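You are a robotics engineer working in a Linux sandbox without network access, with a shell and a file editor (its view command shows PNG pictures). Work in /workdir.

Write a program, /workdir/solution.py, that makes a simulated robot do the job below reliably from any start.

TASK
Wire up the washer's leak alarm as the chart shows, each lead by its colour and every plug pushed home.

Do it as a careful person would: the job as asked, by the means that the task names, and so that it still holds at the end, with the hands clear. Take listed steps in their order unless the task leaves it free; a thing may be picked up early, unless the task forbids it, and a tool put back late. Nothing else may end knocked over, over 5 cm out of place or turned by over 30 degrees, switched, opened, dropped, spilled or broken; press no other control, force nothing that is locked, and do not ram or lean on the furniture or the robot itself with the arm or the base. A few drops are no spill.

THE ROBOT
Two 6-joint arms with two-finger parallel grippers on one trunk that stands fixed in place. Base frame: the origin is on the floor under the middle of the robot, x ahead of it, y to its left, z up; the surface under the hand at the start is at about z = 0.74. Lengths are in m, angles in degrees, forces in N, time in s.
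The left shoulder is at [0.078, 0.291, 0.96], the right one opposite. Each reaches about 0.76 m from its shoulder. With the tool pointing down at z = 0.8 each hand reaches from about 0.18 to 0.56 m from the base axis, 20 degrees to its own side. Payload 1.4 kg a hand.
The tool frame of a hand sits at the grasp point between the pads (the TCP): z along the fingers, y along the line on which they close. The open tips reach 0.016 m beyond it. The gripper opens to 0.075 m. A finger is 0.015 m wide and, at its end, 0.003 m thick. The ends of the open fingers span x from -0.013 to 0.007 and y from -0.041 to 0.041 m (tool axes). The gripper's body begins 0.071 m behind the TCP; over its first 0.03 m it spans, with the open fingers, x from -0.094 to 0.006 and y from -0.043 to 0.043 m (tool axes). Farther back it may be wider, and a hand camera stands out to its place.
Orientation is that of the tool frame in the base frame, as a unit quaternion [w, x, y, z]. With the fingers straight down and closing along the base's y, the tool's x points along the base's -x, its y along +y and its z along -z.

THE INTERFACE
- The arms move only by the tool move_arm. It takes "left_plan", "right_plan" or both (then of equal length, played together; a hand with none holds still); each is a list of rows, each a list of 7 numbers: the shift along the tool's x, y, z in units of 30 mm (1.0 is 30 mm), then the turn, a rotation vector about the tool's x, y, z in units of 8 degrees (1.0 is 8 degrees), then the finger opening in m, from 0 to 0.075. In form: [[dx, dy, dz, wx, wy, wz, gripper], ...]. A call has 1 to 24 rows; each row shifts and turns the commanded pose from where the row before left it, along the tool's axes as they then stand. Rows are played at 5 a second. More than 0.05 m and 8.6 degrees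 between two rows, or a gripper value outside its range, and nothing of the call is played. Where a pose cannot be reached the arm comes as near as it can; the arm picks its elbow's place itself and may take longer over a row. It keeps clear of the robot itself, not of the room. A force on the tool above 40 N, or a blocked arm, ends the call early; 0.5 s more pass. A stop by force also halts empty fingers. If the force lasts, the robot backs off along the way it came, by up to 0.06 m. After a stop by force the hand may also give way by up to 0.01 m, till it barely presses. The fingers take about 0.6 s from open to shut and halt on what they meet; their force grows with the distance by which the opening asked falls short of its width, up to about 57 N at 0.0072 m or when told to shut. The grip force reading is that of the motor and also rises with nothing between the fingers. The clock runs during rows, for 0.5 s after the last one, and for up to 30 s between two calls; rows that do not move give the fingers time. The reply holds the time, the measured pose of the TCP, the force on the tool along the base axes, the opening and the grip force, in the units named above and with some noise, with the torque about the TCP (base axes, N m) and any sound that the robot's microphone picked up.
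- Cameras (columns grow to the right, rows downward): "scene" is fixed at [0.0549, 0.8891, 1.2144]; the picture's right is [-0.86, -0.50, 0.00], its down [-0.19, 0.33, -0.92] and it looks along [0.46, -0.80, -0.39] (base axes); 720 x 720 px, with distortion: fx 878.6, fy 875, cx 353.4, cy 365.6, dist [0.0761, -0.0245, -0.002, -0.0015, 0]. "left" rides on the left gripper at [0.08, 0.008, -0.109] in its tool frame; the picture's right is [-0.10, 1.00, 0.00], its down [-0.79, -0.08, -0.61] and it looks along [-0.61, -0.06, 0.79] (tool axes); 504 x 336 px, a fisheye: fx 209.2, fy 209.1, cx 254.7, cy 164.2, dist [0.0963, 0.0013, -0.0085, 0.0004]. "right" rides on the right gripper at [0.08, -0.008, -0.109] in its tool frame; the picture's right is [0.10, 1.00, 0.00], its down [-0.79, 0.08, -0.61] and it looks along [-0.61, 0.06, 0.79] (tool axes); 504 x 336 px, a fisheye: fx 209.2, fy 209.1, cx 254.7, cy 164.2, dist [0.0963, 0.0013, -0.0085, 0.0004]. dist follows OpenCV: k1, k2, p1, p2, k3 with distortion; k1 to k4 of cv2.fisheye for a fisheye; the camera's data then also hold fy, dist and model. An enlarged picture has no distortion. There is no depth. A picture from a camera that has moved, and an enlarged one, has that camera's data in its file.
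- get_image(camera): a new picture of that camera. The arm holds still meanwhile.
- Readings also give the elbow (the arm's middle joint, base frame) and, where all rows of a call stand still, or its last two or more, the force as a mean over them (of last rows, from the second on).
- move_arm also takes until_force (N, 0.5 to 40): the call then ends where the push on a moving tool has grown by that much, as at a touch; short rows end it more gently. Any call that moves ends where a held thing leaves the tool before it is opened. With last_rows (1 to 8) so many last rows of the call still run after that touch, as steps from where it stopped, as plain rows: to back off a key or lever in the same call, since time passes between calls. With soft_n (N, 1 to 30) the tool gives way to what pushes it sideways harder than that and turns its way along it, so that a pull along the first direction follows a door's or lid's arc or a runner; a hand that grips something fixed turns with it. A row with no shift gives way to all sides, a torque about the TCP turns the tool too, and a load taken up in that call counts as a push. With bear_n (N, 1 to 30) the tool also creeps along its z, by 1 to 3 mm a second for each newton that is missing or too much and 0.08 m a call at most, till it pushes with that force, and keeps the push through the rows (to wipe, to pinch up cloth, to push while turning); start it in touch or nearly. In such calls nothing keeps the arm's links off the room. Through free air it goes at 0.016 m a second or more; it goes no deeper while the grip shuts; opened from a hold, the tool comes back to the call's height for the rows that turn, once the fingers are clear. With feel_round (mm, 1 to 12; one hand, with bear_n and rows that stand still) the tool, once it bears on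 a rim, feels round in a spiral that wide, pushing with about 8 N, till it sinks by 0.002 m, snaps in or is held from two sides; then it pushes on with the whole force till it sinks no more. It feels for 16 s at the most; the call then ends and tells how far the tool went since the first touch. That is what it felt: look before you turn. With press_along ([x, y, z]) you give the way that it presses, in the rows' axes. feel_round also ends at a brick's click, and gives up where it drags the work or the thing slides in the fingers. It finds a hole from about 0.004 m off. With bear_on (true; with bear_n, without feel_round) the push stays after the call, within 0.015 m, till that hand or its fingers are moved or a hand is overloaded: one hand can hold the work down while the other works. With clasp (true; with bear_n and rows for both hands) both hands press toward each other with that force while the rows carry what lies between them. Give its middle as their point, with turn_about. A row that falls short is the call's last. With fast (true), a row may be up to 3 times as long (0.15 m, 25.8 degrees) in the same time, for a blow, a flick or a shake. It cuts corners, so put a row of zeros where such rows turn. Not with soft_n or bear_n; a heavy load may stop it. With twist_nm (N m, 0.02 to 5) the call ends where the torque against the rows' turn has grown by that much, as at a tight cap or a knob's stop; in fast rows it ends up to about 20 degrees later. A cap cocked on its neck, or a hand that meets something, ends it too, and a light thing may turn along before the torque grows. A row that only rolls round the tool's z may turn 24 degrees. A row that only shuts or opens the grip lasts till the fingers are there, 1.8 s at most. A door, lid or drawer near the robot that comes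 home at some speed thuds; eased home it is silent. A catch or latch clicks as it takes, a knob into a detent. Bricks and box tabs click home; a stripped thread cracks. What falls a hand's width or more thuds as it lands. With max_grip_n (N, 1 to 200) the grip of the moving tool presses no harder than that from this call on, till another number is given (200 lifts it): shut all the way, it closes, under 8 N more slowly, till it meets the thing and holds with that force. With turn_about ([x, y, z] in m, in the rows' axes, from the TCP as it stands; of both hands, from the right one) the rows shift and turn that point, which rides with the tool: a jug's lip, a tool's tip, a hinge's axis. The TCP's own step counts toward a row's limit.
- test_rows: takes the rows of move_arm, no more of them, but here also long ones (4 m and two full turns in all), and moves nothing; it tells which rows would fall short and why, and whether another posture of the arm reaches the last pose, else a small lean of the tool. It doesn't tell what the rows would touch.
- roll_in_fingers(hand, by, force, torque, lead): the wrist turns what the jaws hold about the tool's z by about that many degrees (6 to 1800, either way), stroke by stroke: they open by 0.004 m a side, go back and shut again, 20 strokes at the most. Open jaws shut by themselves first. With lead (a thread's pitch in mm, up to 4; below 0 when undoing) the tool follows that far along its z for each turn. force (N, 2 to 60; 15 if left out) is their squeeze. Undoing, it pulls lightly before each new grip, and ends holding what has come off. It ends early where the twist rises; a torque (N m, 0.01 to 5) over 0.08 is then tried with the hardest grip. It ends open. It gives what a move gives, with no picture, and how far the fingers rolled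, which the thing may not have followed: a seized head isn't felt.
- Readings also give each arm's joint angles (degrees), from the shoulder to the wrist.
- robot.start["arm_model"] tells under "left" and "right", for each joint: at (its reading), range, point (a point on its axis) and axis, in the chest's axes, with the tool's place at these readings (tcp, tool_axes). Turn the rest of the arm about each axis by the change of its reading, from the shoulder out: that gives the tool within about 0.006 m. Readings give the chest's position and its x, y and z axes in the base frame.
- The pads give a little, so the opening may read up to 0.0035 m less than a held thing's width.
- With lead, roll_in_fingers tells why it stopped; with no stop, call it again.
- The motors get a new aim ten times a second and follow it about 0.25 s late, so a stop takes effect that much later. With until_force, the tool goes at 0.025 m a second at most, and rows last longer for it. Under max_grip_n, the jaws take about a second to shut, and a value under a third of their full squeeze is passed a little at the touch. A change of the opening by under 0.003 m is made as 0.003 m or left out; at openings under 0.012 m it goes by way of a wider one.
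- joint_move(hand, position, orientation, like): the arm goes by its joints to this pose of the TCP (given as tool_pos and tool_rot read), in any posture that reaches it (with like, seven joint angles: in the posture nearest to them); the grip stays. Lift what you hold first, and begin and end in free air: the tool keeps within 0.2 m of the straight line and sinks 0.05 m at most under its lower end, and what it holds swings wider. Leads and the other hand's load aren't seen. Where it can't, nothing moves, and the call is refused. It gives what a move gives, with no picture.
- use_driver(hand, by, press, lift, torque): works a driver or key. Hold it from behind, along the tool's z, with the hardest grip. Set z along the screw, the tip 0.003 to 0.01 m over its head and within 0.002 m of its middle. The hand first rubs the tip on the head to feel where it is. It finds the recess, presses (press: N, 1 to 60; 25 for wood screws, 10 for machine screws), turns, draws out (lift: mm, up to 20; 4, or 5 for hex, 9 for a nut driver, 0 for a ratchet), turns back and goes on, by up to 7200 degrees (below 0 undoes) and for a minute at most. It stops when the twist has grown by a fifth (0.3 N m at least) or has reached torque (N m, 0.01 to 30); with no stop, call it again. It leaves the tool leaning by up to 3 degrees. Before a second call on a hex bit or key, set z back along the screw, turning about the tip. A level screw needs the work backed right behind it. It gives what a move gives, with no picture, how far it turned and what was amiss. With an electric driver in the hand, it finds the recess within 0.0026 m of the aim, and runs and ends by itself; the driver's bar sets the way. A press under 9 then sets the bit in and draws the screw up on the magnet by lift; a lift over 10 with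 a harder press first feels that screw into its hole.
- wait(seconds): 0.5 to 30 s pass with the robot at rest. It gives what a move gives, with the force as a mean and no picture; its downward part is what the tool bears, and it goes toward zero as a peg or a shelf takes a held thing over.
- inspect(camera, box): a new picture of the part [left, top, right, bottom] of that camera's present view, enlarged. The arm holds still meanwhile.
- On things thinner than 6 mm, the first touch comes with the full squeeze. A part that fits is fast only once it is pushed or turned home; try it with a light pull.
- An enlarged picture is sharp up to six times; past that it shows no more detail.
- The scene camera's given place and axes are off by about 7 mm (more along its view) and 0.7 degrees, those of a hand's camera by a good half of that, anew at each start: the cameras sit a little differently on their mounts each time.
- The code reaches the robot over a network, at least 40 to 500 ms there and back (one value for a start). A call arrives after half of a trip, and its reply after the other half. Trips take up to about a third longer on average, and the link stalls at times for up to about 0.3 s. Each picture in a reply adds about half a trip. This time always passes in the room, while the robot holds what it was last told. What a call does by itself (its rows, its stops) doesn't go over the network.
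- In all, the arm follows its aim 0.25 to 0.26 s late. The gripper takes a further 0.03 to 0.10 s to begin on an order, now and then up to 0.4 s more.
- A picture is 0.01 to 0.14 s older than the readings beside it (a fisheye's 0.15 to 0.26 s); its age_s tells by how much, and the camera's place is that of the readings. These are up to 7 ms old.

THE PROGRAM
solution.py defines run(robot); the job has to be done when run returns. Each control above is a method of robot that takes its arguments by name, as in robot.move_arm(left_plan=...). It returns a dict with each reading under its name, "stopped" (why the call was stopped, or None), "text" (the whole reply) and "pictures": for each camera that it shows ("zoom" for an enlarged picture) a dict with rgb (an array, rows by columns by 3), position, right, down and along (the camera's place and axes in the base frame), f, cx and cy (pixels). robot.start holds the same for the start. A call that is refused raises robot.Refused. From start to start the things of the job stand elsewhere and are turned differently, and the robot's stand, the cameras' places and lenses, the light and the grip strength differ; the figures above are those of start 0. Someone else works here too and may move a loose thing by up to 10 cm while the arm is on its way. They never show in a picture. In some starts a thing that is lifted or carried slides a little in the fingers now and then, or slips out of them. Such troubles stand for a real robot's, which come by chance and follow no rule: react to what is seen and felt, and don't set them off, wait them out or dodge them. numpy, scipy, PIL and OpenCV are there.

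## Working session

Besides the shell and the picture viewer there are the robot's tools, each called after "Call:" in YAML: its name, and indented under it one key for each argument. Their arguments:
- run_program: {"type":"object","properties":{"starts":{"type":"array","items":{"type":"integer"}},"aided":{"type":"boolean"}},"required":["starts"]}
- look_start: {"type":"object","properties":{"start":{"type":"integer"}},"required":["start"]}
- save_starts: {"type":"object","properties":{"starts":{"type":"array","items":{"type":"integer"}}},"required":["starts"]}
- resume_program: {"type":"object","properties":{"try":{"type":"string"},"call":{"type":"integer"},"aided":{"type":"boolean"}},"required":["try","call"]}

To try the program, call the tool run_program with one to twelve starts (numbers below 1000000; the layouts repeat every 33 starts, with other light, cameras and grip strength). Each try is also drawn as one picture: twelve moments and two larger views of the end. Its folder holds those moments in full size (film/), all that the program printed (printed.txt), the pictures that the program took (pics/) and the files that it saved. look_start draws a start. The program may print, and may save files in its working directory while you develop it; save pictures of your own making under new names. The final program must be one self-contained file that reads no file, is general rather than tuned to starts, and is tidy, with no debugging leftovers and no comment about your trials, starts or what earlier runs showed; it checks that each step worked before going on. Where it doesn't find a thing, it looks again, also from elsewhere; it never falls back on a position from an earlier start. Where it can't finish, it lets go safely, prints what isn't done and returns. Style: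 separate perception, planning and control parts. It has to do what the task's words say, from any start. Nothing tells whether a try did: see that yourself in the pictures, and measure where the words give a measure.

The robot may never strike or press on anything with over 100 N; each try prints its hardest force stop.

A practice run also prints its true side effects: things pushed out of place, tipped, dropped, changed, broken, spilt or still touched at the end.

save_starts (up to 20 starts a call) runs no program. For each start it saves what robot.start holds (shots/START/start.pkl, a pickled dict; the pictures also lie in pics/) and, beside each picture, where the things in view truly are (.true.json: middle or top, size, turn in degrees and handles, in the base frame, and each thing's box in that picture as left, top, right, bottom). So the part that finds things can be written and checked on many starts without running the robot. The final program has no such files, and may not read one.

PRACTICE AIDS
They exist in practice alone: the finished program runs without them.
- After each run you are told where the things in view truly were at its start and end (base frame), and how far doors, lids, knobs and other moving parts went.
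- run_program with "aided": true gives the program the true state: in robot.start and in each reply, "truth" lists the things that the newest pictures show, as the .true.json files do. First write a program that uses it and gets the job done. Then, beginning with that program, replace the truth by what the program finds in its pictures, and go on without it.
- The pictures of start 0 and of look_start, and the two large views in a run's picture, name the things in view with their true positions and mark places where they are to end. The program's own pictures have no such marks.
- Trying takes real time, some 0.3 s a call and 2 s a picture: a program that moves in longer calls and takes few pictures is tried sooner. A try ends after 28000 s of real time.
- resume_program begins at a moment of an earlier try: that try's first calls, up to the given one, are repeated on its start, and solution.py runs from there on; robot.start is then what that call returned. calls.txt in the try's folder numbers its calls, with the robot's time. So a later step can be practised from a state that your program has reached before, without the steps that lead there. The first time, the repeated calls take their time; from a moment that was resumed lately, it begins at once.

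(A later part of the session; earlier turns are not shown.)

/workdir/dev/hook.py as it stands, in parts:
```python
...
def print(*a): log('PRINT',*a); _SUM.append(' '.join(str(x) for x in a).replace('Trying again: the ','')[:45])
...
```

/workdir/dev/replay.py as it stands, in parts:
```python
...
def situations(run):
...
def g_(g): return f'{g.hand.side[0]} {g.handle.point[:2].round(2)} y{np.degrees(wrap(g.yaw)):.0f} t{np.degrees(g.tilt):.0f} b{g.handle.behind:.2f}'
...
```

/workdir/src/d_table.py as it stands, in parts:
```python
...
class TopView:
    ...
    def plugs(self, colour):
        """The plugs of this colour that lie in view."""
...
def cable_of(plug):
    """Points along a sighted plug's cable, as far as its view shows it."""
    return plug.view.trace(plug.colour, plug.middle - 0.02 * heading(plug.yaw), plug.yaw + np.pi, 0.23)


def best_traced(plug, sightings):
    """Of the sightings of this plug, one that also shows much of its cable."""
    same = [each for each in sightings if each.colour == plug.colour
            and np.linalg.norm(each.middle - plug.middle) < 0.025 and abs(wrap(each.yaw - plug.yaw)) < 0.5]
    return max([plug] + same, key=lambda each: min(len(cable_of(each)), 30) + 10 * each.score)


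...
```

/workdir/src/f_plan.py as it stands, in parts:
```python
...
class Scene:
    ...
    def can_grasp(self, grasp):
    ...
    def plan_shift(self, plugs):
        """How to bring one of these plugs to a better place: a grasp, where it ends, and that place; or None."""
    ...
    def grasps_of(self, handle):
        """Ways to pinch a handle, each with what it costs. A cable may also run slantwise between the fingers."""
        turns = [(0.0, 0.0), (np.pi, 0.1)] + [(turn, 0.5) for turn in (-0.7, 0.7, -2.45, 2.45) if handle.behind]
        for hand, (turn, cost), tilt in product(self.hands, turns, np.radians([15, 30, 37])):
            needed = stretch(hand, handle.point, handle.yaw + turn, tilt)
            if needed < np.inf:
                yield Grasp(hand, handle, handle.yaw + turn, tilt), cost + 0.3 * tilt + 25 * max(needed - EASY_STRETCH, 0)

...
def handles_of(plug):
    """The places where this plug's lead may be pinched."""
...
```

View /workdir/view/a.png

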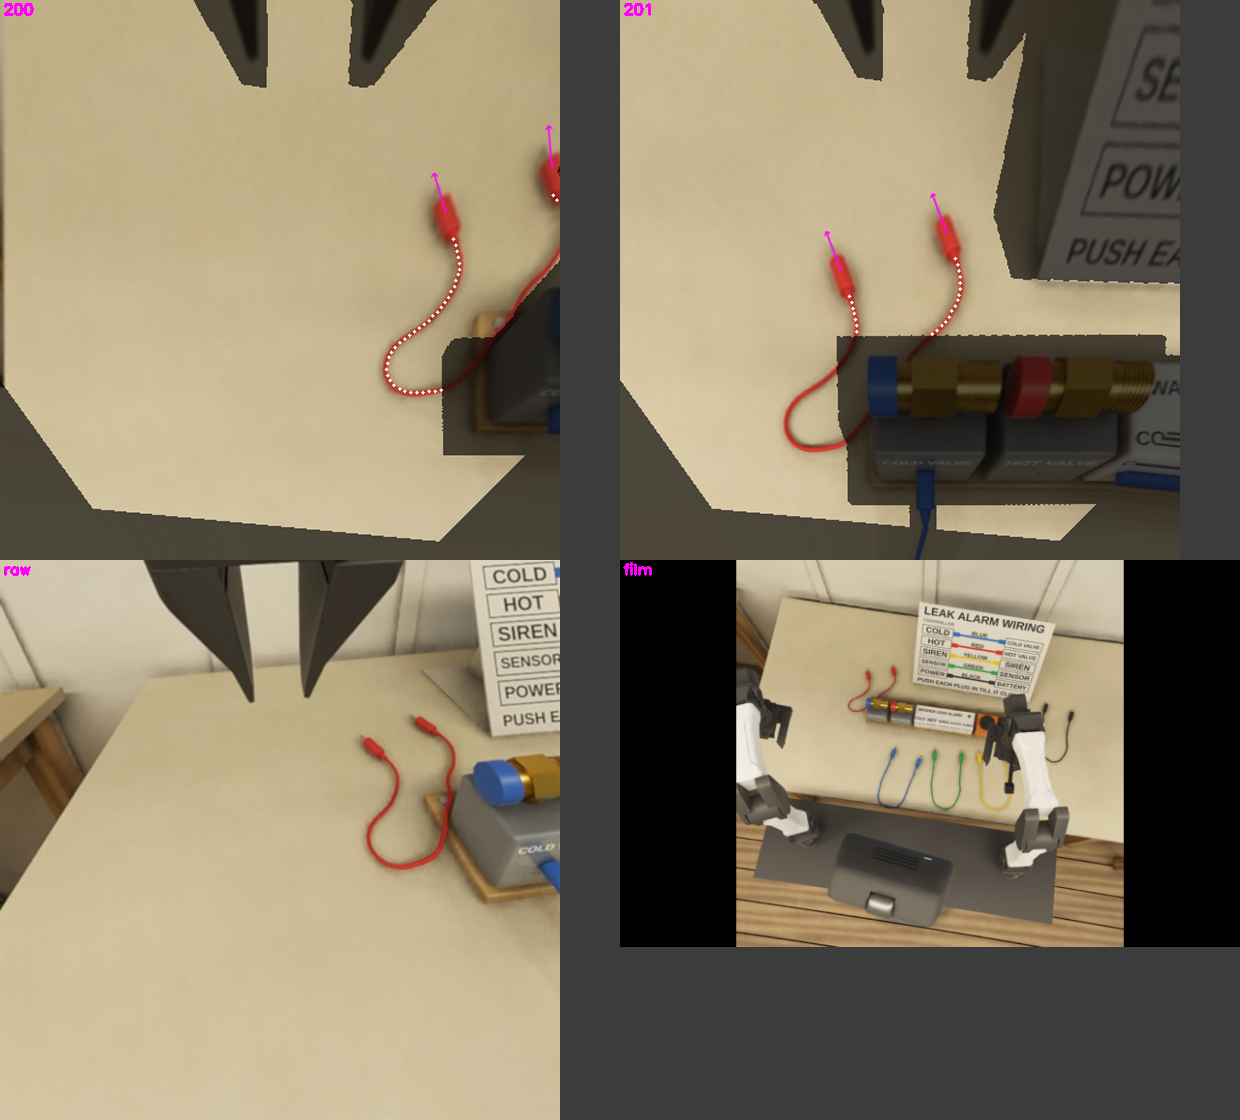

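```bash
cd /workdir && cat > dev/t32.py <<'EOF'
import sys; sys.argv[0]='x'
exec(open('/workdir/dev/replay.py').read())
k=0
for c,t,J,colour in situations('043_start23'):
    if not t.startswith('PRINT'): continue
    k+=1
    if k>7: break
    S=J.scene; plugs=[best_traced(p,J.fresh) for p in J.plugs(colour)]; t0=time.time()
    ok=[[g for h in handles_of(p) for g,e in S.grasps_of(h) if S.can_grasp(g)] for p in plugs]
    t1=time.time(); sh=S.plan_shift(plugs)
    print(c,[len(cable_of(p)) for p in plugs],[len(o) for o in ok],f'{t1-t0:.1f}s {time.time()-t1:.1f}s',sh and g_(sh[0])+' > '+g_(sh[1])+str(sh[2][:2].round(2)),[g_(g) for o in ok for g in o][::5][:5])
EOF
python dev/t32.py
```

```text
504 [38, 3] [1, 0] 0.6s 1.2s None ['l [0.55 0.29] y-66 t37 b0.14']
506 [] [] 0.0s 0.0s None []
636 [37, 17] [1, 0] 0.8s 1.8s None ['l [0.55 0.28] y-57 t37 b0.14']
638 [37, 17] [1, 0] 0.9s 2.0s None ['l [0.55 0.28] y-57 t37 b0.14']
640 [9, 3] [0, 0] 0.1s 0.4s None []
642 [9, 3] [0, 0] 0.1s 0.4s None []
644 [6, 14] [0, 0] 0.1s 0.6s None []
```

```bash
cd /workdir; wc -l src/*.py; cat src/f_plan.py
```

```text
   143 src/a_base.py
    73 src/b_model.py
   141 src/c_face.py
   308 src/d_plug.py
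   197 src/d_table.py
    74 src/d_wiring.py
   160 src/e_kin.py
   293 src/f_plan.py
   179 src/g_arm.py
   597 src/h_job.py
  2165 total
# ======================================================================================
# Planning: where to look, what to take and which way to go
# ======================================================================================

OPEN = 0.024  # the fingers' opening round a plug
HOVER = 0.045
GRIP_TILTS = np.radians([30, 36])
GRIP_SETBACK = 12.0 * MM  # of the fingertips from a plug's middle, so that the fingers stay off the housings
HARDEST_PUSH = 25.0
EASY_STRETCH = 0.47
PLUG_WIDTHS = (0.0108, 0.0141)  # what the opening reads with a plug in the fingers
CABLE_WIDTHS = (0.0005, 0.0048)
SOCKET_SURROUNDINGS = np.array([(0, y, z) for y in (-0.12, 0.12) for z in (-0.02, 0.04)])

# Where to pinch a lead: a point, the direction towards the plug's pin, and how far behind the plug's middle it is.
Handle = namedtuple("Handle", "point yaw behind")
Grasp = namedtuple("Grasp", "hand handle yaw tilt")


def hand_points(opening, holding):
    """Points of the hand (finger frame) that must keep clear of things."""
    levels = FINGER_CORNERS.reshape(-1, 4, 3) + [0, opening / MM / 2, 0]
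    finger = np.linspace(levels[:-1], levels[1:], 4).reshape(-1, 3) * MM
    parts = [finger, finger * [1, -1, 1]] + [Solid(Pose(), part).lattice(0.025) for part in HAND_PARTS]
    if holding:
        parts.append(held_pose(-2.5 * MM, 15.5 * MM, GRIP_TILTS[0])(patch(range(-30, 15, 11), (5,))))
    return np.vstack(parts)


EMPTY_HAND, FULL_HAND = hand_points(OPEN, False), hand_points(2 * BODY_RADIUS * MM, True)


def pinch_pose(point, yaw, tilt, setback=GRIP_SETBACK):
    """The fingers astride a point, their lowest corner a plug's radius below it and set back from it."""
    axes = tool_axes(yaw, tilt)
    return Pose(axes, point - setback * heading(yaw) - BODY_RADIUS * MM * UP - axes @ FINGER_TIP)


def grasp_pose(grasp):
    return pinch_pose(grasp.handle.point, grasp.yaw, grasp.tilt, 2 * MM if grasp.handle.behind else GRIP_SETBACK)


def lying_hold(fingers, middle):
    """The pose, between fingers that stand on the table, of a plug that lies with its middle about there."""
    x, _, z = fingers.inv([*middle[:2], fingers(FINGER_TIP)[2] + BODY_RADIUS * MM])
    return held_pose(x, z, np.arcsin(-fingers.R[2, 0]))


def setback_of(hold):
    """How far the fingertips are behind the middle of a held plug."""
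    return -(hold.pose.inv(FINGER_TIP)[0] + BODY_LENGTH / 2 * MM)


def aiming(seat, hold, standoff, offset=(0, 0)):
    """The fingers' pose that puts a held plug's tip this far in front of a socket, and so much to its left and up."""
    return seat @ Pose(p=[-standoff - PIN_LENGTH[hold.colour] * MM, *offset]) @ hold.pose.inv


def stretch(hand, points, yaws, tilt):
    """Roughly how far the wrist is from the shoulder in many grasps at once; endless where the arm cannot be so."""
    wrist = points - (0.22 * np.sin(tilt) - 0.02) * heading(yaws) + (0.22 * np.cos(tilt) + 0.03) * UP
    away = wrist - hand.chain.points[1]
    distance = np.linalg.norm(away, axis=-1)
    possible = (distance > 0.17) & (distance < 0.525) & (np.abs(wrap(yaws - yaw_of(away))) < np.radians(85))
    return np.where(possible, distance, np.inf)


class Scene:
    """What is known of the work place."""

    def __init__(self, calibration):
        self.calibration, self.hands = calibration, calibration.hands
        self.chart, self.wiring = None, {}
        self.plugged = {}  # for each socket with a plug in it: whether that is known to be home
        self.views = []  # of the table, the newest first
        self.overlaps = set()  # pairs of colours whose first lead was seen on top of the second
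        self.snags = []  # points at which taking a lead went wrong or did not help
        self.missed_places = []  # to which a plug was brought in vain

    @property
    def board(self):
        return self.calibration.board

    def seat(self, socket, board=None):
        """The pose of a plug that is home in this socket."""
        return (board or self.board) @ Pose(p=[0, SOCKETS[socket].y * MM, 0])

    def sockets(self, colour, filled=False):
        return [socket for socket in self.wiring[colour] if (socket in self.plugged) == filled]

    def span(self, colour):
        """Where along the board a lead's two sockets are."""
        return np.sort([SOCKETS[socket].y for socket in self.wiring[colour]]) * MM

    def pens(self, other, colour, points):
        """Whether the other lead, once plugged in, fences in these points, and this one is too short to hook round it."""
        (low, high), (x, y, _) = self.span(other), self.board.inv(points).T
        apart = abs((low + high) / 2 - self.span(colour).mean()) > 0.78 * CABLE_LENGTH
        return apart & (y > low - 0.01) & (y < high + 0.01) & (x > -0.15)

    def penned(self, colour, points):
        return sum(self.pens(other, colour, points) for other in self.wiring if not self.sockets(other))

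    def solids(self):
        board = self.board
        solids = [Solid(board, part) for part in BOARD_PARTS]
        solids += [Solid(self.seat(socket, board), [(-40, -7, -7), (0, 7, 7)]) for socket in self.plugged]
        return solids + ([Solid(self.chart, CHART_SOLID)] if self.chart else [])

    def clearance(self, poses, body=EMPTY_HAND):
        points = np.vstack([pose(body) for pose in poses])
        return min(solid.distance(points).min() for solid in self.solids())

    def bareness(self, points):
        """How bare the table was at these points when they were last seen (0 where never)."""
        bare = np.zeros(points.shape[:-1])
        for view in self.views[::-1]:
            bare = np.where(view.at(view.shown, points) > 0.99, view.at(view.bare, points), bare)
        return bare

    def clutter(self, view, colour, handle):
        raised = [each for each in self.wiring if self.sockets(each, True)]
        return view.clutter(colour, handle.point, handle.yaw, 3.0 if handle.behind else BODY_RADIUS, raised)

    def trouble(self, plug, handle):
        """How ill-suited a place on a plug's lead is for the fingers."""
        snags = sum(np.linalg.norm(point - handle.point) < 0.025 for point in self.snags)
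        return self.clutter(plug.view, plug.colour, handle) + 0.04 * snags + 0.15 * self.penned(plug.colour, handle.point)

    def viewpoints(self, point, distances, elevations, yaw=0.0, hands=None):
        """Hands and joint readings that show a point below the fingers, the best first."""
        hands = hands or sorted(self.hands, key=lambda hand: np.linalg.norm(hand.chain.shoulder - point))
        for elevation in np.radians(elevations):
            for hand in hands:
                for distance in distances:
                    axes = tool_axes(yaw, np.radians(77) - elevation)
                    eye = point - distance * (np.cos(elevation) * heading(yaw) - np.sin(elevation) * UP)
                    pose = Pose(axes, eye - axes @ hand.fingers.inv.p)
                    q = hand.posture(pose, 0.1, 48) if eye[0] > 0.16 else None
                    if q is not None and self.clearance([pose]) > 0.025:
                        yield hand, q

    def route(self, hand, q_from, q_to, holding=False):
        """Joint readings to pass through on a free way; a held lead stays low and goes round the board."""
        start, goal, board = hand.pose(q_from), hand.pose(q_to), self.board
        body = FULL_HAND if holding else EMPTY_HAND
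        needed = min(0.025, self.clearance([start, goal], body) - 2 * MM)
        a, b = board.inv([start.p, goal.p])
        ways = [[]]
        if holding:
            side = max(a[1], 0.36) if a[1] > 0 else min(a[1], -0.435)
            if a[0] > -0.05:
                ways = [board([(min(b[0], -0.1), a[1], a[2])])] + ways
            ways += [board([(a[0] + dx, side, a[2] + dz), (min(b[0], -0.1), side, a[2] + dz)])
                     for dz in (0, 0.03, 0.06) for dx in (0, -0.05)]
        ways += [[(p[0] - back, p[1], max(p[2], TABLE_Z + height)) for p in (start.p, goal.p)]
                 for height in (0.11, 0.16, 0.22) for back in (0, 0.05, 0.1)]
        for way in ways:
            lengths = np.cumsum(np.linalg.norm(np.diff([start.p, *way, goal.p], axis=0), axis=1)) + 1e-9
            blends = [q_from + share * (q_to - q_from) for share in lengths[:-1] / lengths[-1]]
            stops = [hand.solve(Pose(hand.pose(q).R, p), q) for q, p in zip(blends, way)] + [q_to]
            if any(q is None for q in stops):
                continue
            poses = [hand.pose(q) for pair in zip([q_from] + stops, stops) for q in hand.line(*pair, 0.02)]
            if self.clearance(poses, body) >= needed:
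                return stops
        return None

    def can_grasp(self, grasp):
        pose = grasp_pose(grasp)
        for each in (pose.shifted(HOVER * UP), pose.shifted(0.008 * (heading(grasp.yaw) - UP)), pose):
            q = grasp.hand.posture(each, 0.12, 27)
            if q is None:
                return False
        way = [pose.shifted(share * HOVER * UP) for share in (0, 0.5, 1)]
        return grasp.hand.trunk_gap(q) > 7 * MM and self.clearance(way) > 5 * MM

    def can_push(self, hand, socket, tilt):
        seat = self.seat(socket)
        middle = seat([-BODY_LENGTH / 2 * MM, 0, 0])
        q = hand.posture(pinch_pose(middle, yaw_of(seat.R[:, 0]), tilt), 0.3, 55)
        return q is not None and hand.chain.allows(q + hand.strain(q, middle, HARDEST_PUSH * seat.R[:, 0]), 0.1)

    def crossing(self, plug, plugs, socket):
        """How much a lead's ends would have to cross each other if this plug went first, and to this socket."""
        others = [other for other in self.sockets(plug.colour) if other != socket]
        if not others:
            return 0.0
        mate = next((other for other in plugs if other is not plug), plug)
        own, mate = self.board.inv([plug.middle, mate.middle])[:, 1]
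        here, there = SOCKETS[socket].y * MM, SOCKETS[others[0]].y * MM
        return 0.7 * ramp((here - mate) * np.sign(there - here), -0.02, 0.08) + 0.3 * ((mate - own) * (mate - here) < 0)

    def plan_connection(self, plugs, most_trouble):
        """The best way to take one of these plugs to a socket: a grasp and the socket; or None."""
        options = []
        for plug in plugs:
            handle = body_of(plug)
            trouble = self.trouble(plug, handle)
            for socket in self.sockets(plug.colour) if trouble <= most_trouble and plug.score else ():
                place = self.seat(socket).p
                cost = 3 * trouble + self.crossing(plug, plugs, socket) + np.linalg.norm(place - plug.middle)
                options += [(cost + 2 * (tilt - GRIP_TILTS[0]) + abs(place[1] - hand.chain.shoulder[1]),
                             Grasp(hand, handle, plug.yaw, tilt), socket)
                            for hand in self.hands for tilt in GRIP_TILTS]
        for _, grasp, socket in sorted(options, key=lambda option: option[0]):
            if self.can_grasp(grasp) and self.can_push(grasp.hand, socket, grasp.tilt):
                return grasp, socket
        return None

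    def slack(self, colour, points, behind=0.0):
        """Whether a lead's other end, if plugged in, lets a handle go to these points without a tug."""
        distances = [np.linalg.norm(points - self.seat(socket)([-0.05, 0, 0]), axis=1)
                     for socket in self.sockets(colour, True)]
        return np.max([np.zeros(len(points))] + distances, 0) < max(CABLE_LENGTH - behind - 0.1, 0.01)

    def resting_places(self, colour):
        """Points on the table to which a plug of this colour can be brought."""
        places = self.board(np.array([(x, y, -SOCKET_HEIGHT + BODY_RADIUS) for x in range(-220, 121, 20)
                                      for y in range(-500, 461, 20) if x < -75 or not -430 < y < 350]) * MM)
        return places[(places[:, 0] > 0.31) & self.slack(colour, places)]

    def plan_shift(self, plugs):
        """How to bring one of these plugs to a better place: a grasp, where it ends, and that place; or None."""
        options = []
        for plug in plugs:
            places = self.resting_places(plug.colour)
            places = places[np.linalg.norm(places - plug.middle, axis=1) > 0.035]
            goals = [(hand, self.seat(socket).p) for hand, socket in product(self.hands, self.sockets(plug.colour))
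                     if self.can_push(hand, socket, GRIP_TILTS[0])]
            crowding = 1 - self.bareness(places[:, None] + patch(range(-30, 31, 5), range(3, 39, 5))).mean(1)
            in_vain = sum(np.linalg.norm(places - place, axis=1) < 0.04 for place in self.missed_places)
            drawback = (8 * crowding + 0.3 * in_vain + self.penned(plug.colour, places)
                        + 0.4 * self.awkwardness(places, plug.yaw, goals))
            for handle in handles_of(plug):
                base = drawback + 8 * self.trouble(plug, handle) + 1.5 * handle.behind
                grasps = list(self.grasps_of(handle))
                for ends, turns, yaws in outcomes(handle, plug, places):
                    cost = (base + 1.5 * np.linalg.norm(ends - handle.point, axis=1) + 0.05 * np.abs(turns)
                            + 0.15 * np.abs(wrap(yaws)) + self.awkwardness(places, yaws, goals))
                    cost[(ends[:, 0] < 0.3) | ~self.slack(plug.colour, ends, handle.behind)] = np.inf
                    for grasp, effort in grasps:
                        total = np.where(stretch(grasp.hand, ends, grasp.yaw + turns, grasp.tilt) < EASY_STRETCH,
                                         cost + effort, np.inf)
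                        best = total.argmin()
                        options.append((total[best], grasp, ends[best], turns[best], places[best]))
        for cost, grasp, end, turn, place in sorted(options, key=lambda option: option[0])[:400]:
            final = grasp._replace(handle=grasp.handle._replace(point=end), yaw=grasp.yaw + turn)
            if cost < np.inf and self.can_grasp(grasp) and self.can_grasp(final):
                return grasp, final, place
        return None

    def grasps_of(self, handle):
        """Ways to pinch a handle, each with what it costs. A cable may also run slantwise between the fingers."""
        turns = [(0.0, 0.0), (np.pi, 0.1)] + [(turn, 0.5) for turn in (-0.7, 0.7, -2.45, 2.45) if handle.behind]
        for hand, (turn, cost), tilt in product(self.hands, turns, np.radians([15, 30, 37])):
            needed = stretch(hand, handle.point, handle.yaw + turn, tilt)
            if needed < np.inf:
                yield Grasp(hand, handle, handle.yaw + turn, tilt), cost + 0.3 * tilt + 25 * max(needed - EASY_STRETCH, 0)

    def awkwardness(self, places, yaws, goals):
        """How far plugs at these places are from being easily taken, by one of the goals' hands, to its socket."""
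        return np.min([np.linalg.norm(places - goal, axis=1) + (stretch(hand, places, yaws, GRIP_TILTS[0]) > 0.48)
                       for hand, goal in goals] + [np.full(len(places), 9.0)], 0)


def body_of(plug):
    return Handle(plug.middle, plug.yaw, 0.0)


def handles_of(plug):
    """The places where this plug's lead may be pinched."""
    if plug.score:
        yield body_of(plug)
    cable = cable_of(plug)
    for k in range(4, len(cable) - 2, 2):
        yield Handle(cable[k], yaw_of(cable[k - 2] - cable[k + 2]), 0.02 + 5 * MM * k)


def outcomes(handle, plug, places):
    """Ways to bring a plug to each of these places: where the handle goes, its turn, and the plug's heading there.

    A plug follows a handle close behind it rigidly, and trails after one that is farther off.
    """
    if handle.behind < 0.065:
        for turn in np.radians(np.arange(-60, 61, 30) if handle.behind else np.arange(-150, 151, 30)):
            turns = np.full(len(places), turn)
            yield places + rot(UP * turn) @ (handle.point - plug.middle), turns, plug.yaw + turns
    else:
        trailing = yaw_of(plug.middle - places)
        pulled = np.linalg.norm(places - plug.middle, axis=1)
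        yaws = trailing + wrap(plug.yaw - trailing) * np.exp(-pulled / 0.08)
        yield places - handle.behind * heading(trailing), np.clip(wrap(trailing - handle.yaw), -1.2, 1.2), yaws
```

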